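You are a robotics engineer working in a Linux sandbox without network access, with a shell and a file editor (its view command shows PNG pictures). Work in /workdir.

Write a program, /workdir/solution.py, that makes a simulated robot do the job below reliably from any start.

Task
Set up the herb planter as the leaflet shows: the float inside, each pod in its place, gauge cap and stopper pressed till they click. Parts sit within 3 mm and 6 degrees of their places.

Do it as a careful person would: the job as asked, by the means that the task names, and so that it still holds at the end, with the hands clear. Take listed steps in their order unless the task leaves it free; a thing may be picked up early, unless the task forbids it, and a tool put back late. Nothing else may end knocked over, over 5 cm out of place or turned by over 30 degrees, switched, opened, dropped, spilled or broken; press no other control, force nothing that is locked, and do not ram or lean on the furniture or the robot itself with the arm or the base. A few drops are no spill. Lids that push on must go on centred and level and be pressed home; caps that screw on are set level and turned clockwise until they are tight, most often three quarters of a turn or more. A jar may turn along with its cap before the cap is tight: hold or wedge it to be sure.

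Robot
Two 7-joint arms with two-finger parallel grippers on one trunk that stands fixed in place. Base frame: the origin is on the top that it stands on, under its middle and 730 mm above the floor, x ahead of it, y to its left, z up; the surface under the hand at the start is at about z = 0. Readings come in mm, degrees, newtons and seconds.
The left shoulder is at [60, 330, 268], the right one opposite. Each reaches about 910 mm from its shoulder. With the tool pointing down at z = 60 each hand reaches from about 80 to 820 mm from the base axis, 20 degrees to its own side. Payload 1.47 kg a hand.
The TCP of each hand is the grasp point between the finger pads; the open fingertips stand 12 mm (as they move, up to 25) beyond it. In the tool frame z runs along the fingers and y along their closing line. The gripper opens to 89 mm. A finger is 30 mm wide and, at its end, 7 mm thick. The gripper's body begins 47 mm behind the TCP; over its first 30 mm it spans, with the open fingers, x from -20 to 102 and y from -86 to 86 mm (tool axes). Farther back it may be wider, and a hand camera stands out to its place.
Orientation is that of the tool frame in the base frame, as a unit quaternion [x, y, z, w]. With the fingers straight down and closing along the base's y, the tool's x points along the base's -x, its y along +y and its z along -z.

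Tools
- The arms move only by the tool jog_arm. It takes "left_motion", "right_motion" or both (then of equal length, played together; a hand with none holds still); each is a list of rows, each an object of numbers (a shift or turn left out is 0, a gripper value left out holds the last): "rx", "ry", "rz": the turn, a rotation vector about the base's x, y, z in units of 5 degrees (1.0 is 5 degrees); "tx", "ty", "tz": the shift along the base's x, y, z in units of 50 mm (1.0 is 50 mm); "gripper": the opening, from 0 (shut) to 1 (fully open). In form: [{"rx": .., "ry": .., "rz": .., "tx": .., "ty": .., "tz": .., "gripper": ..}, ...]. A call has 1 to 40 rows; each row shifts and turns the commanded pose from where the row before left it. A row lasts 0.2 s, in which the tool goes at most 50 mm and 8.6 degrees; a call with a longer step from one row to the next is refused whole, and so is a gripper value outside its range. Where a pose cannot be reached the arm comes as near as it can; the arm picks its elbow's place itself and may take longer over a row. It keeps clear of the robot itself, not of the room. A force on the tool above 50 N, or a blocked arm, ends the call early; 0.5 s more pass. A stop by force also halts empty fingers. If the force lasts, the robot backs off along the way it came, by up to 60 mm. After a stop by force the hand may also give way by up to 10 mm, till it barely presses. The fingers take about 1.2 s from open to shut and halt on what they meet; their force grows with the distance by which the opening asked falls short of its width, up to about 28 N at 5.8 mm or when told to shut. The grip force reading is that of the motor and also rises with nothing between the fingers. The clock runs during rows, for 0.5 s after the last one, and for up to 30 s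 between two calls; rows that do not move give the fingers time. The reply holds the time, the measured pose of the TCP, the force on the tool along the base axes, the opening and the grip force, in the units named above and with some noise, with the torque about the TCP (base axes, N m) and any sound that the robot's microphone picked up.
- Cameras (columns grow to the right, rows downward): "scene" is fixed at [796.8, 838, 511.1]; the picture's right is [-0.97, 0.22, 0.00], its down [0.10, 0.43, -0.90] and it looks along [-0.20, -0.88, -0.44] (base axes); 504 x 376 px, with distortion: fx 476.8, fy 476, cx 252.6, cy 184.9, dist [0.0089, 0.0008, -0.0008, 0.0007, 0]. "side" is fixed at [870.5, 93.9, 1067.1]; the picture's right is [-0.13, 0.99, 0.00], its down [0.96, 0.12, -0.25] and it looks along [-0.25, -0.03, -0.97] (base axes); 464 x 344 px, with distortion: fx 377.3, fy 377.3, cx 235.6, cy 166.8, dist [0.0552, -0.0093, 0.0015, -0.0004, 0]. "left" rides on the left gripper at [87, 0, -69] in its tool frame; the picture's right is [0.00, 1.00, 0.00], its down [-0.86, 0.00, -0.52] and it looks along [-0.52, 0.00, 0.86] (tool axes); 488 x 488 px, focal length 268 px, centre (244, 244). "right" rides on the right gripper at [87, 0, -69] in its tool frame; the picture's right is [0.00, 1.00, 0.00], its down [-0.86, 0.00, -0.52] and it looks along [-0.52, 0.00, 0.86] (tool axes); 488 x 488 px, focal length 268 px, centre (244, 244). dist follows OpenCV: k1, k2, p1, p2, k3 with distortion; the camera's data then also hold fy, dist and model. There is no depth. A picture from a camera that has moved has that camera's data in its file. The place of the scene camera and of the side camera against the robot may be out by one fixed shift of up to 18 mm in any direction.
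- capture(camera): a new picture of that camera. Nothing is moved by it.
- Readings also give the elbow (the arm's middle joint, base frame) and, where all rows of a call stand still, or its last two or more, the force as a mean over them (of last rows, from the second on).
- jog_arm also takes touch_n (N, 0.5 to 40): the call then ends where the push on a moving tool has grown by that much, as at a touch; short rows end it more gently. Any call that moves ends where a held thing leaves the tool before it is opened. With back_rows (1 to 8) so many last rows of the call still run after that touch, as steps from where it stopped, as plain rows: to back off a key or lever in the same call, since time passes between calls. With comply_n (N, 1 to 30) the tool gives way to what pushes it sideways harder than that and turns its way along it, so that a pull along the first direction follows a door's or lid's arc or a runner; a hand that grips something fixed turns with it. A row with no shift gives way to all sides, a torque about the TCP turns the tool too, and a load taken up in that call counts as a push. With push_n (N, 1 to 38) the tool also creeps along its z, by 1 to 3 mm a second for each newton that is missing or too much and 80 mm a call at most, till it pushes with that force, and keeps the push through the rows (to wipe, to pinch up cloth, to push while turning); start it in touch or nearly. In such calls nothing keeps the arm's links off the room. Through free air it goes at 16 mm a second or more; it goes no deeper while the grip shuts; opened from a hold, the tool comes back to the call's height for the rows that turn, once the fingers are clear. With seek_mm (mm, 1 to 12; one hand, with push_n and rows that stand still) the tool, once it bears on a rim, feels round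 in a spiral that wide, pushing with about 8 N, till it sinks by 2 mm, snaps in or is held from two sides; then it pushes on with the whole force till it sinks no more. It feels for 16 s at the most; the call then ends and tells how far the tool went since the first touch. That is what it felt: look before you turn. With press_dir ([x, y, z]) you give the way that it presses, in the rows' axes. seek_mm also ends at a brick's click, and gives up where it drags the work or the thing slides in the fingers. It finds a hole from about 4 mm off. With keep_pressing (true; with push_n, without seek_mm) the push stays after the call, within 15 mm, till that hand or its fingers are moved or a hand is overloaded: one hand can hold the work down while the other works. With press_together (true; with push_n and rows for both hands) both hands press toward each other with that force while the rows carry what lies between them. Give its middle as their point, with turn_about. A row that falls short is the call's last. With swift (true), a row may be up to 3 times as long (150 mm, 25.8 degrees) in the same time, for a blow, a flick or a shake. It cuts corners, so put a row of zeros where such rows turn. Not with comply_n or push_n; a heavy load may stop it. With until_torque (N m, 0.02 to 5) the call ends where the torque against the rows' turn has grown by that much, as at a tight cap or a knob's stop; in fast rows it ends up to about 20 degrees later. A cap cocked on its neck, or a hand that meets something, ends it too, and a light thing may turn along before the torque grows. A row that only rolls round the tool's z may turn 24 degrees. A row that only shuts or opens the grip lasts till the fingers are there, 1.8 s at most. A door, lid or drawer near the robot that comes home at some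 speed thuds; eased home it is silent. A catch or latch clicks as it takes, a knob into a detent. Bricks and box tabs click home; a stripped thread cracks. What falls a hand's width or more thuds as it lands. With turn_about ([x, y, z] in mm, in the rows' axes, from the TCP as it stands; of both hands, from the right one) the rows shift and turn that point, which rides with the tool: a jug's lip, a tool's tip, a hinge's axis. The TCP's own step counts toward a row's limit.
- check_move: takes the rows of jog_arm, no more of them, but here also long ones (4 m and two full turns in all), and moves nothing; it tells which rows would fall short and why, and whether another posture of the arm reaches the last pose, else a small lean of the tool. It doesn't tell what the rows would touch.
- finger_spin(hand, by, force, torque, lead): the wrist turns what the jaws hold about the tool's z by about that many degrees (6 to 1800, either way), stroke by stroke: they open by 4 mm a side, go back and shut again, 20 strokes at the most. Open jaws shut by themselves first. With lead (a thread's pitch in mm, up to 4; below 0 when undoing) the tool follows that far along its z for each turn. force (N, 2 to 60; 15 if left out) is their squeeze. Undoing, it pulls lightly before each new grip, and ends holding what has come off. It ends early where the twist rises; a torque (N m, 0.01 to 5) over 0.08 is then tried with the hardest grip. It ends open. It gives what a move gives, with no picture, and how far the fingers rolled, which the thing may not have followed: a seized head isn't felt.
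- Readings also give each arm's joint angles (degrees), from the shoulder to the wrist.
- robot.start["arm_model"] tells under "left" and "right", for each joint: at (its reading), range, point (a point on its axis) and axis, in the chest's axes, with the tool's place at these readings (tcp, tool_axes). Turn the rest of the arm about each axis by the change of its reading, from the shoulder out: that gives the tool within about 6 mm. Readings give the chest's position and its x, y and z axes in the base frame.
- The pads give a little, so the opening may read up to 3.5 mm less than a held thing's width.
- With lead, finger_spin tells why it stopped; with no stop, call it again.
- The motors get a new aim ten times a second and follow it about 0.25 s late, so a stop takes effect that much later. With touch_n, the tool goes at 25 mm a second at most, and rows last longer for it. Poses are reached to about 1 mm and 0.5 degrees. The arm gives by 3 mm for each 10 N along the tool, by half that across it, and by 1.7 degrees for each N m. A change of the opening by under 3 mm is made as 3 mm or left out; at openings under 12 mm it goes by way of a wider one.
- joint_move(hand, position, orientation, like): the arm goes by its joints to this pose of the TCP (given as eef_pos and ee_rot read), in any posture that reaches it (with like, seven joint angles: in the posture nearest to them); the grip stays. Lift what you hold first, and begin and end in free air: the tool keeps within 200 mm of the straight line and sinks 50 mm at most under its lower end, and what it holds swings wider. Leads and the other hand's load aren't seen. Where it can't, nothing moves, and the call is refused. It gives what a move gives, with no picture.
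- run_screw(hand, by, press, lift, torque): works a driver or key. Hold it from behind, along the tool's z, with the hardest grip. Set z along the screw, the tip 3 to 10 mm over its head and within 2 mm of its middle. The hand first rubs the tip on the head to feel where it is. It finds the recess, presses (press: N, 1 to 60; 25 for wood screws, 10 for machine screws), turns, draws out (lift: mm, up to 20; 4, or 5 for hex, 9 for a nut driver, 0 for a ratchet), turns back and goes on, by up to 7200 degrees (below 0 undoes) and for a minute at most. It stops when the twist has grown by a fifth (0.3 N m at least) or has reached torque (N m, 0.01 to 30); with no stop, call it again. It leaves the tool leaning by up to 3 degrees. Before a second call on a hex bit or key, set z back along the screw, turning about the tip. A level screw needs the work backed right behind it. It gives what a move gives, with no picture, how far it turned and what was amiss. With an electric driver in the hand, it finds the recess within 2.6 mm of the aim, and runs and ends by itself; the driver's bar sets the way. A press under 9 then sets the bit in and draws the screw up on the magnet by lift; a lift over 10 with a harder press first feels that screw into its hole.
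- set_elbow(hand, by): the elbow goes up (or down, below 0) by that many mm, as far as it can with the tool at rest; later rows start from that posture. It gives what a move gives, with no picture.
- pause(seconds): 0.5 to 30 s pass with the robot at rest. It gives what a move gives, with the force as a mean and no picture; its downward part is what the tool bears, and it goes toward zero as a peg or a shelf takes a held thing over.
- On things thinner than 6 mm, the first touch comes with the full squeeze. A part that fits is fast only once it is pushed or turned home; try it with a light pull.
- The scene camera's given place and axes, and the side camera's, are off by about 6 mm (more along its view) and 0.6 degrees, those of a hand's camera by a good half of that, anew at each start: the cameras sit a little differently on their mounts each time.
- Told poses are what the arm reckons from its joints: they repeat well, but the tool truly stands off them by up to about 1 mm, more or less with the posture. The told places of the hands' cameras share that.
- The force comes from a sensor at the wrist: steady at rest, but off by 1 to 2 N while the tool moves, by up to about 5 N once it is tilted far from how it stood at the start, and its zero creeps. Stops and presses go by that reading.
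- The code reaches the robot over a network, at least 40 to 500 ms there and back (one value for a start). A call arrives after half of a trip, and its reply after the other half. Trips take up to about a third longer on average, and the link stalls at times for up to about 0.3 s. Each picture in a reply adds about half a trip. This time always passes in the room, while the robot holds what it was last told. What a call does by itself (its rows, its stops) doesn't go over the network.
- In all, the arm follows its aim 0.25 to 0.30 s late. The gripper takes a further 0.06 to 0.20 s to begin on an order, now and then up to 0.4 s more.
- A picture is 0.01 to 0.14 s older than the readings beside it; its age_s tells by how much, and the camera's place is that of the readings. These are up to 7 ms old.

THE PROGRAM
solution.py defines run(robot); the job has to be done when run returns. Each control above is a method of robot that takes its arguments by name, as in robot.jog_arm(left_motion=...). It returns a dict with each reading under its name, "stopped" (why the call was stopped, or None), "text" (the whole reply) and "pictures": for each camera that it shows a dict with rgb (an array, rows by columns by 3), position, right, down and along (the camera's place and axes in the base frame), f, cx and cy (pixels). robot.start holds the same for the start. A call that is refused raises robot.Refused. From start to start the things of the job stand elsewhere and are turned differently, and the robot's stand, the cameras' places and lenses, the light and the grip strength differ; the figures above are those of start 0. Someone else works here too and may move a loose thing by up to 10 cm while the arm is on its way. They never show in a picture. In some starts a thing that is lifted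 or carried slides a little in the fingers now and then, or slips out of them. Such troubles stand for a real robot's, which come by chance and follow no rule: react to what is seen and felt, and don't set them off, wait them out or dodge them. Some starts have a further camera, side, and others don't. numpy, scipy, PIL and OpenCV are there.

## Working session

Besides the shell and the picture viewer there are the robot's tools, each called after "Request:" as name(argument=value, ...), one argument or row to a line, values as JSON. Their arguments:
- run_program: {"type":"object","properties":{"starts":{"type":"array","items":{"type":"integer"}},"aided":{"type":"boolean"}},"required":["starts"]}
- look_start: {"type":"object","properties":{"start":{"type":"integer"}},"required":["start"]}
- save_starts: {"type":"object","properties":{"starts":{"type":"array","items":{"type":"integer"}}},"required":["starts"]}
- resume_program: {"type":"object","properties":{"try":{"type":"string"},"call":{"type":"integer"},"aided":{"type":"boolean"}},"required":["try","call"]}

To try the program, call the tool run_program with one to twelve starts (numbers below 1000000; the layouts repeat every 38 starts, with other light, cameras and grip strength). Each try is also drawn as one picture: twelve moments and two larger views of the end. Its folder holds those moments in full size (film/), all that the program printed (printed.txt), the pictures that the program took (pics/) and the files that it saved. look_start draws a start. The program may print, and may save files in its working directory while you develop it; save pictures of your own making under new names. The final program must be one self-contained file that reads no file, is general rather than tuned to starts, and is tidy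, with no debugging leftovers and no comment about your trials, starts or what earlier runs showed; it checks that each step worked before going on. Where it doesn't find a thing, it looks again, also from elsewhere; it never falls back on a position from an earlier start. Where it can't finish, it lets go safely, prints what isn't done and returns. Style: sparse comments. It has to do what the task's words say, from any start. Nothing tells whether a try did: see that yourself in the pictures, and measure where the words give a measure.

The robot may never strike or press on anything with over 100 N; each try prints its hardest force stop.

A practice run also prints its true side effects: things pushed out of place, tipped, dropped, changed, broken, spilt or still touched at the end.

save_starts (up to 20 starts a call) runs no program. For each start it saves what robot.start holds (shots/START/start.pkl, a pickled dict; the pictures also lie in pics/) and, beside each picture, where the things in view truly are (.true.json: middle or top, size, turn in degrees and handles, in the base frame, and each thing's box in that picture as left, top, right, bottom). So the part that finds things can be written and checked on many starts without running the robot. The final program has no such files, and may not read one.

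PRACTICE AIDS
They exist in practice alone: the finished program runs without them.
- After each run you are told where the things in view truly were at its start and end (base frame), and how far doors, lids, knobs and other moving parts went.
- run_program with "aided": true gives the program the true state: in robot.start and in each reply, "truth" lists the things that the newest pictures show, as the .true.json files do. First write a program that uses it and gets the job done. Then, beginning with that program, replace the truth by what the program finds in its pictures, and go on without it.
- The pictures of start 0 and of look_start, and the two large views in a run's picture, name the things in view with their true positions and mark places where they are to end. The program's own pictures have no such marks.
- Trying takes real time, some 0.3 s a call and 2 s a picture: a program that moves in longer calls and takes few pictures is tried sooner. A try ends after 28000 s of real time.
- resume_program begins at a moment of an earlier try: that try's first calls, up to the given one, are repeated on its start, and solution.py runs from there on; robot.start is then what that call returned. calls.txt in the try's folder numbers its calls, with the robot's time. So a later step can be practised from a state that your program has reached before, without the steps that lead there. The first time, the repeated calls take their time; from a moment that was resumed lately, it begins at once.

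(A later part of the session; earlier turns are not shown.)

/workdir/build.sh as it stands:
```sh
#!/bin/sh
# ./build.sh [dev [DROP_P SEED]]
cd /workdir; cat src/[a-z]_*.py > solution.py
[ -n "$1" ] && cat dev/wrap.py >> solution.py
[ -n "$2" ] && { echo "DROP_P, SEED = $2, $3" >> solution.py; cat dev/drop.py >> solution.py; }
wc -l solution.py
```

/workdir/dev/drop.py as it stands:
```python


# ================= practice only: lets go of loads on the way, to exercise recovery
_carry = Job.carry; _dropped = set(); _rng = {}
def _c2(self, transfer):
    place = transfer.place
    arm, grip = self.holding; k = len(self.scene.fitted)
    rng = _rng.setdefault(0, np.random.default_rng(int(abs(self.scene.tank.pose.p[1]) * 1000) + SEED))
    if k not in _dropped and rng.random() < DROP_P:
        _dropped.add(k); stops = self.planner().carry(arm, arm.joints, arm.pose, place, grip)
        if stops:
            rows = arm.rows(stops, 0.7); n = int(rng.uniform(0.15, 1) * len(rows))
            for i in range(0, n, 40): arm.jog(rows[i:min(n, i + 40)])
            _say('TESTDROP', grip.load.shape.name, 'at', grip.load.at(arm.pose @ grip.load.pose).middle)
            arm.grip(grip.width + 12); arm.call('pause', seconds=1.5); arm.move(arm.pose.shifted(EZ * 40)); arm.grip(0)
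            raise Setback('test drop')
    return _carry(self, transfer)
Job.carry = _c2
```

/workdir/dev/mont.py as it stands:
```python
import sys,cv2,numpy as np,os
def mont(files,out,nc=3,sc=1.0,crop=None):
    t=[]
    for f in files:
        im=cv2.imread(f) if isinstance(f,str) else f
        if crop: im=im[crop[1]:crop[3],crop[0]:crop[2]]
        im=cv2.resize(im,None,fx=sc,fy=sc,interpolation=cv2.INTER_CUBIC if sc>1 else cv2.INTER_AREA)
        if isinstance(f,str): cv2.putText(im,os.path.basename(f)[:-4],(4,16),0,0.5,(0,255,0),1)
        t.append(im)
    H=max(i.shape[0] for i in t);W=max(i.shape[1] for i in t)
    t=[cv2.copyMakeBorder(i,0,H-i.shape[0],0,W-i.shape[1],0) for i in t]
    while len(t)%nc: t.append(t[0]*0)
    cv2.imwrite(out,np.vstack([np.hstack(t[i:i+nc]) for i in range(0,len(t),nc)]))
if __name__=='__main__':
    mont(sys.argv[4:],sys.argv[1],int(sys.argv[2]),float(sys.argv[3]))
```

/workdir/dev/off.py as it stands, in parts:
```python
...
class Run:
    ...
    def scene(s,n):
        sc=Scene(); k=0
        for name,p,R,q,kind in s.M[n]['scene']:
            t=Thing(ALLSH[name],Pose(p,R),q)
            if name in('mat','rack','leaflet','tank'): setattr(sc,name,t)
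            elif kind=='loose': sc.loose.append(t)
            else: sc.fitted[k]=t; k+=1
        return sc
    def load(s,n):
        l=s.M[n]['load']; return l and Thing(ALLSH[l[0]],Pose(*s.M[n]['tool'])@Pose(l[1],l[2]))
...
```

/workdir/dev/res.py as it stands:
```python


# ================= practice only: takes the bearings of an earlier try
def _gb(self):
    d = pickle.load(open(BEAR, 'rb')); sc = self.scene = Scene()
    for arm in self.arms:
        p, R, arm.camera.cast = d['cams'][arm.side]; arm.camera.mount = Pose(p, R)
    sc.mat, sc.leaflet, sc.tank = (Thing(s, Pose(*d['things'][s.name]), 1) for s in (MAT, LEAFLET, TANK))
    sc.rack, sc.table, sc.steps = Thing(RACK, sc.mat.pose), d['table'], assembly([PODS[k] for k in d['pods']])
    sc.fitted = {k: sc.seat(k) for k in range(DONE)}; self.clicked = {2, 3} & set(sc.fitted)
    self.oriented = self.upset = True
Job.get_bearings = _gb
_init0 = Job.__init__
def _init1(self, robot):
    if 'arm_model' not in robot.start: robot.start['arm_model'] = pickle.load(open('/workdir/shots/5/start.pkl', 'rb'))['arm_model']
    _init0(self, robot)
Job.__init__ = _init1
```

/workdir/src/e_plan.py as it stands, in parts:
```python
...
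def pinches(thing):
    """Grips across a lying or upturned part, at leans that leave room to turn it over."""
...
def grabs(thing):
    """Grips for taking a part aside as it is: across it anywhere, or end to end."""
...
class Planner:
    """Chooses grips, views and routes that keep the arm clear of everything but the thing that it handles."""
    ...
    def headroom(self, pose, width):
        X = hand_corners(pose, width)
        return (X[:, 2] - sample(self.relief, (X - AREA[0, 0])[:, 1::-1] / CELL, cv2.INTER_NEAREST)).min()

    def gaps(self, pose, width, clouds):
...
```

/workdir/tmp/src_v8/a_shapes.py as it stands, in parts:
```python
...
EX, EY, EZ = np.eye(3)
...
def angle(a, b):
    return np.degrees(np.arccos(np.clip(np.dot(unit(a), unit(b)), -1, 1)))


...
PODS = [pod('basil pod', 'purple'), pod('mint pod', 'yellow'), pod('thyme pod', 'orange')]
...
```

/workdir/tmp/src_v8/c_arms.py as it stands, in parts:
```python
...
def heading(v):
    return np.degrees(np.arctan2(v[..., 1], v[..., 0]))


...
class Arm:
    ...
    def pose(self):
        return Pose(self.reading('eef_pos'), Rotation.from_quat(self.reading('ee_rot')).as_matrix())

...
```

```bash
cd /workdir; grep -v "^       \|planter q\|confirm q\|load q" runs/036_start103/trace.txt | cut -c1-170 | head -32; ./build.sh dev; echo "BEAR, DONE = '/workdir/tmp/bear_035_start117.pkl', 9" >> solution.py; cat dev/res.py >> solution.py
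```

```text
   0 recover
  25 stock 
  25 == step 8 mint pod t=1607 real 1355 cpu 27
  30 ROLL mint pod@[386.1 141.1  15.9] t84 q0.61 err[-0.9  0.1 -0.1]
  35     jog_arm {'touch_n': 3} [382.1 129.2  58.5] F [ 0.2 -0.7  0.3] w0.0 stopped in row 19 (left hand): touch 
  36     jog_arm {'push_n': 4} [407.1 120.4  56.8] F [ 0.3 -1.7  3.3] w0.0 None 
  37     rolled to [398.3 136.8  15.9]
  37 == step 8 mint pod t=1663 real 1405 cpu 34
  44 ROLL mint pod@[398.7 139.   16.1] t88 q0.67 err[-0.3  0.   0.1]
  49     jog_arm {'touch_n': 3} [394.8 127.   56.9] F [-0.1 -0.7  0.4] w0.0 stopped in row 20 (left hand): touch 
  50     jog_arm {'push_n': 4} [407.1 103.5  57.7] F [0.4 0.7 3.6] w0.0 None 
  51     rolled to [404.5 127.4  16.1]
  51 == step 8 mint pod t=1693 real 1441 cpu 38
  58 ROLL mint pod@[395.  131.8  15.9] t84 q0.63 err[-1.  -0.2 -0.1]
  63     jog_arm {'touch_n': 3} [391.5 120.6  56.6] F [ 0.  -0.8  0.6] w0.0 stopped in row 20 (left hand): touch 
  64     jog_arm {'push_n': 4} [404.1  97.1  57.3] F [0.8 1.7 5. ] w0.0 None 
  65     rolled to [400.9 120.3  15.9]
  65 == step 8 mint pod t=1726 real 1475 cpu 43
  72 ROLL mint pod@[398.7 119.9  15.9] t84 q0.65 err[-0.3 -0.1 -0.1]
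  77     jog_arm {'touch_n': 3} [395.8 108.2  59.1] F [ 0.3 -0.6 -0.2] w0.0 stopped in row 18 (left hand): touch 
  78     jog_arm {'push_n': 4} [403.8 132.3  56.7] F [-1.3 -2.7  5.1] w0.0 None 
  79     rolled to [402.3 132.4  15.9]
  79 == step 8 mint pod t=1757 real 1515 cpu 47
  86 ROLL mint pod@[401.7 129.7  16.1] t88 q0.63 err[-0.3 -0.3  0.1]
  91     jog_arm {'touch_n': 3} [398.6 113.8  58.4] F [-0.1 -0.9  1.3] w0.0 stopped in row 18 (left hand): touch 
  92     jog_arm {'push_n': 4} [392.3  87.4  55.3] F [ 0.2 -0.5  4.2] w0.0 None 
  93     rolled to [398.8 117.   16.1]
  93 == step 8 mint pod t=1789 real 1546 cpu 50
 100 ROLL mint pod@[401.8 131.2  15.9] t84 q0.57 err[-0.2  0.2 -0.1]
 105     jog_arm {'touch_n': 3} [400.1 118.   59. ] F [ 0.3 -1.1  0.7] w0.0 stopped in row 18 (left hand): touch 
 106     jog_arm {'push_n': 4} [396.6  93.   56.4] F [0.8 2.3 4.8] w0.0 None 
 107     rolled to [399.7 118.3  15.9]
1884 solution.py
```

Request:
resume_program(
  try="035_start117",
  call=1045,
  aided=true,
)

```text
start 117: the program ran to its end; ended at 2139 s after 182 calls; force stops 0; side effects: none; picture: runs/037_start117/film.png
truly, at the start (base frame, mm): level float middle [621.0, 126.0, 48.0], turned 23.0 degrees; green planter deck middle [595.0, -240.0, 18.0], turned 90.0 degrees; black net pot middle [481.0, -385.0, 36.0], turned -7.0 degrees; purple basil pod middle [654.0, 328.0, 47.0], turned -161.0 degrees; clear dome middle [565.0, -33.0, 34.0], turned 17.0 degrees; black net pot middle [445.0, -267.0, 36.0], turned 90.0 degrees; yellow mint pod middle [379.0, 286.0, 47.0], turned -87.0 degrees; clear dome middle [505.0, 288.0, 34.0], turned 166.0 degrees; black net pot middle [424.0, -153.0, 36.0], turned -92.0 degrees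; orange thyme pod middle [503.0, 212.0, 47.0], turned 34.0 degrees; clear dome middle [510.0, 421.0, 34.0], turned -64.0 degrees; gauge cap middle [686.0, 194.0, 21.0], turned 99.0 degrees; blue filler stopper middle [689.0, -125.0, 19.0], turned 90.0 degrees; herb planter leaflet middle [226.0, -17.0, 133.0], turned 95.0 degrees; white planter tank middle [445.0, 25.0, 38.0], turned 90.0 degrees; brown potting mat middle [535.0, 25.0, 12.0], turned 90.0 degrees
truly, at the end (base frame, mm): level float middle [420.0, -89.0, 53.0], turned -73.0 degrees; green planter deck middle [442.0, 20.0, 70.0], turned 90.0 degrees; black net pot middle [442.0, -33.0, 58.0], turned 24.0 degrees; purple basil pod middle [442.0, -34.0, 73.0], turned 149.0 degrees; clear dome middle [444.0, 39.0, 101.0], turned 27.0 degrees; black net pot middle [443.0, 108.0, 58.0], turned 150.0 degrees; yellow mint pod middle [443.0, 38.0, 73.0], turned -96.0 degrees; clear dome middle [442.0, -32.0, 101.0], turned 96.0 degrees; black net pot middle [443.0, 38.0, 58.0], turned -101.0 degrees; orange thyme pod middle [442.0, 109.0, 73.0], turned -16.0 degrees; clear dome middle [443.0, 108.0, 101.0], turned -99.0 degrees; gauge cap middle [420.0, -88.0, 89.0], turned 56.0 degrees; blue filler stopper middle [462.0, -88.0, 77.0], turned 83.0 degrees; pizza roll middle [386.0, -337.0, -117.0], turned -90.0 degrees; pizza roll middle [294.0, -337.0, -117.0], turned 50.0 degrees
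The planter is set up.
```

```bash
cd /workdir; rm -rf tmp/src_v9; cp -r src tmp/src_v9; grep "ROLL\|take mint\|== step 9" runs/036_start103/trace.txt | cut -c1-150 | tail -n +6; echo; grep -v "^       \|confirm q\|load q" runs/037_start117/trace.txt | cut -c1-150 | head -16
cat > tmp/n17.py <<'E'
exec(open('dev/off.py').read())
r=Run('036_start103'); rd=pickle.load(open('shots/27/start.pkl','rb')); arms=[Arm(None,rd,h) for h in ('left','right')]
ns=list(r.M); n=[n for n in ns if n>44][0]; sc=r.scene(n); th=[t for t in sc.loose if t.shape is PODS[1]][0]; pl=Planner(sc,th); print(th.middle,heading(th.pose.axis))
names=[t.shape.name for t in pl.others]+['col']; out=[]
for g in [*grabs(th),*pinches(th)]:
    if pl.headroom(g.pose,g.width)>1.5:
        gp=pl.gaps(g.pose,g.opening,pl.clouds); k=np.argsort(gp)[:2]; out.append((round(gp.min(),1),[(names[i],round(gp[i],1)) for i in k],g.width,g.opening,round(angle(g.pose.axis,-EZ))))
print(len(out))
for o in sorted(out,reverse=True)[:4]: print(o)
E
python tmp/n17.py | sed 's/np.float64//g'
```

```text
 100 ROLL mint pod@[401.8 131.2  15.9] t84 q0.57 err[-0.2  0.2 -0.1]
 114 ROLL mint pod@[399.  114.5  15.9] t84 q0.64 err[-1.   0.5 -0.1]
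 128 ROLL mint pod@[396.5  95.9  15.9] t84 q0.71 err[-0.5 -0.1 -0.1]
 142 ROLL mint pod@[393.2  76.7  15.9] t84 q0.70 err[-0.8  0.7 -0.1]
 156 take mint pod@[398.7  68.2  15.9] t84 q0.63 err[-0.3  0.2 -0.1] right lean 17->15 twist 30->29 gap 3 to [ 633.5 -125.2   23.9] t84
 182 take mint pod@[ 632.6 -123.6   23.9] t84 q0.55 err[ 0.6 -0.6 -0.1] right lean 52->32 twist 28->16 gap 20 to [ 460. -165.   47.] t0
 207 take mint pod@[ 460.3 -164.8   47. ] t0 q0.51 err[ 1.3  0.2 -0. ] right lean 0->0 twist 2->-9 gap 20 
 233 == step 9 thyme pod t=2066 real 1834 cpu 82

   0 recover
  25     planter q0.64 d [-0.  -0.2  0. ] -0.06 err[-0.6 -0.6  0.
  25 stock 
  25 == step 9 thyme pod t=1810 real 1379 cpu 33
  30     planter q0.75 d [ 0.  -0.4 -0. ] 0.11 err[-0.5 -1.1 -0.
  30 take thyme pod@[499.1 186.2  46.3] t34 q0.75 err[0.1 0.2 0.3] left lean 34->0 twist 74->25 gap 12 
  42     held w31.5 [-0.4  0.   0. ] q [ 26.  22.   9. 114. -36.  67. 105.]
  45     planter q0.54 d [-1.6  1.4  0. ] -0.58 err[-0.1  7.3  0.
  47     planter q0.60 d [0. 0. 0.] -0.07 err[-0.1  7.4  0.
  49     jog_arm {'touch_n': 4} [ 0.8  0.  48.8] F [-0.3  0.9  1.3] w31.5 stopped in row 7 (left hand): touch 
  51     jog_arm {'touch_n': 4} [ 0.6 -1.2 12.6] F [ 0.2 -0.7 -0.1] w31.5 stopped in row 24 (left hand): touch 
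  53     jog_arm {'touch_n': 4} [-0.4 -0.5 10. ] F [ 1.5 -2.8  0.5] w31.5 stopped in row 6 (left hand): touch 
  53     let go [-0.4 -0.7 10. ] tilt 0.2
  63     planter q0.67 d [-1.1 -4.9 -0. ] 0.41 err[-0.2  0.5 -0.
  63 == step 10 dome t=1910 real 1502 cpu 38
  67 take dome@[504.5 287.5  33.5] t0 q0.67 err[-0.5 -0.5 -0.5] left lean 0->0 twist 5->-27 gap 20 
[404.52 127.4   16.08] -108.43998637800752
92
((0.0), [('leaflet', (0.0)), ('tank', (2.4))], 33, 43, 17)
((0.0), [('leaflet', (0.0)), ('tank', (1.5))], 33, 43, 12)
((0.0), [('leaflet', (0.0)), ('tank', (1.5))], 33, 43, 12)
((0.0), [('leaflet', (0.0)), ('tank', (0.0))], 33, 51, 19)
```

```bash
cd /workdir && ls && cat build.sh && wc -l src/*.py && grep -n "def check_planter" -A45 src/*.py
```

```text
build.sh
dev
pics
runs
shots
solution.py
src
start0
tmp
#!/bin/sh
# ./build.sh [dev [DROP_P SEED]]
cd /workdir; cat src/[a-z]_*.py > solution.py
[ -n "$1" ] && cat dev/wrap.py >> solution.py
[ -n "$2" ] && { echo "DROP_P, SEED = $2, $3" >> solution.py; cat dev/drop.py >> solution.py; }
wc -l solution.py
  310 src/a_shapes.py
  304 src/b_vision.py
  180 src/c_arms.py
  318 src/d_scene.py
  284 src/e_plan.py
  392 src/f_job.py
 1788 total
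src/d_scene.py:263:    def check_planter(self, pictures, *loads):
src/d_scene.py-264-        """Tells whether the pictures show the planter in or near its place, and takes that from them if they can."""
src/d_scene.py-265-        others = [*self.around(self.planter), *loads]
src/d_scene.py-266-        near = fit(self.planter, pictures, FLAT, others)
src/d_scene.py-267-        if self.move_planter(near):
src/d_scene.py-268-            return True
src/d_scene.py-269-        far = fit(self.planter, pictures, FLAT, others, reaches=(16, 12, 7, 4, 2))
src/d_scene.py-270-        if abs(far.cloud - self.planter.cloud).max() > 6 and self.move_planter(far):
src/d_scene.py-271-            return True
src/d_scene.py-272-        still = fit(self.planter, pictures, np.array(FLAT) / 50, others)
src/d_scene.py-273-        return still.quality > max(FAIR / 2, 0.7 * near.quality)
src/d_scene.py-274-
src/d_scene.py-275-    def sits(self, thing, k):
src/d_scene.py-276-        """Whether a part is in the seat of step k; a round part's turn doesn't count."""
src/d_scene.py-277-        seat, pose = self.seat(k), thing.pose
src/d_scene.py-278-        if thing.shape is not DECK:
src/d_scene.py-279-            pose = Pose(pose.p, swing(EZ, pose.axis) @ seat.pose.R)
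src/d_scene.py-280-        off = thing.at(pose).cloud - seat.cloud
src/d_scene.py-281-        return np.linalg.norm(off.mean(0)) < 3.5 and abs(off[:, 2]).max() < 3.2 and abs(off).max() < 6
src/d_scene.py-282-
src/d_scene.py-283-    def on_planter(self, thing):
src/d_scene.py-284-        return (abs(self.tank.pose.local(thing.cloud)[:, :2]) < self.tank.shape.high[:2]).all(1).any()
src/d_scene.py-285-
src/d_scene.py-286-    def refresh(self, pictures):
src/d_scene.py-287-        """Refits the loose parts that are well in view, seeks those that have left, and tells if all are found."""
src/d_scene.py-288-        count, gone = len(self.loose), []
src/d_scene.py-289-        for thing in list(self.loose):
src/d_scene.py-290-            others = self.around(thing)
src/d_scene.py-291-            near = [p for p in pictures if np.linalg.norm(p.pose.p - thing.middle) < 420]
src/d_scene.py-292-            views = best_views(thing, near, others, 3, share=0.65)
src/d_scene.py-293-            if views:
src/d_scene.py-294-                found = self.settle(thing, views, others)
src/d_scene.py-295-                thing.pose, thing.quality = found.pose, found.quality
src/d_scene.py-296-                if found.quality < (FIRM if thing.shape is DECK else FAIR):
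src/d_scene.py-297-                    self.loose.remove(thing)
src/d_scene.py-298-                    gone.append(thing.shape)
src/d_scene.py-299-        for part in gone:
src/d_scene.py-300-            if part is not DECK:
src/d_scene.py-301-                self.search(part, part.tilts, pictures)
src/d_scene.py-302-        return len(self.loose) >= count
src/d_scene.py-303-
src/d_scene.py-304-    def take_stock(self, pictures):
src/d_scene.py-305-        """Brings everything up to date from pictures of the whole table."""
src/d_scene.py-306-        deck_height = self.seat(DECK_STEP).pose.p[2]
src/d_scene.py-307-        self.loose = [thing for thing in self.loose if self.doubt(thing) < 3]
src/d_scene.py-308-        self.refresh(pictures)
```

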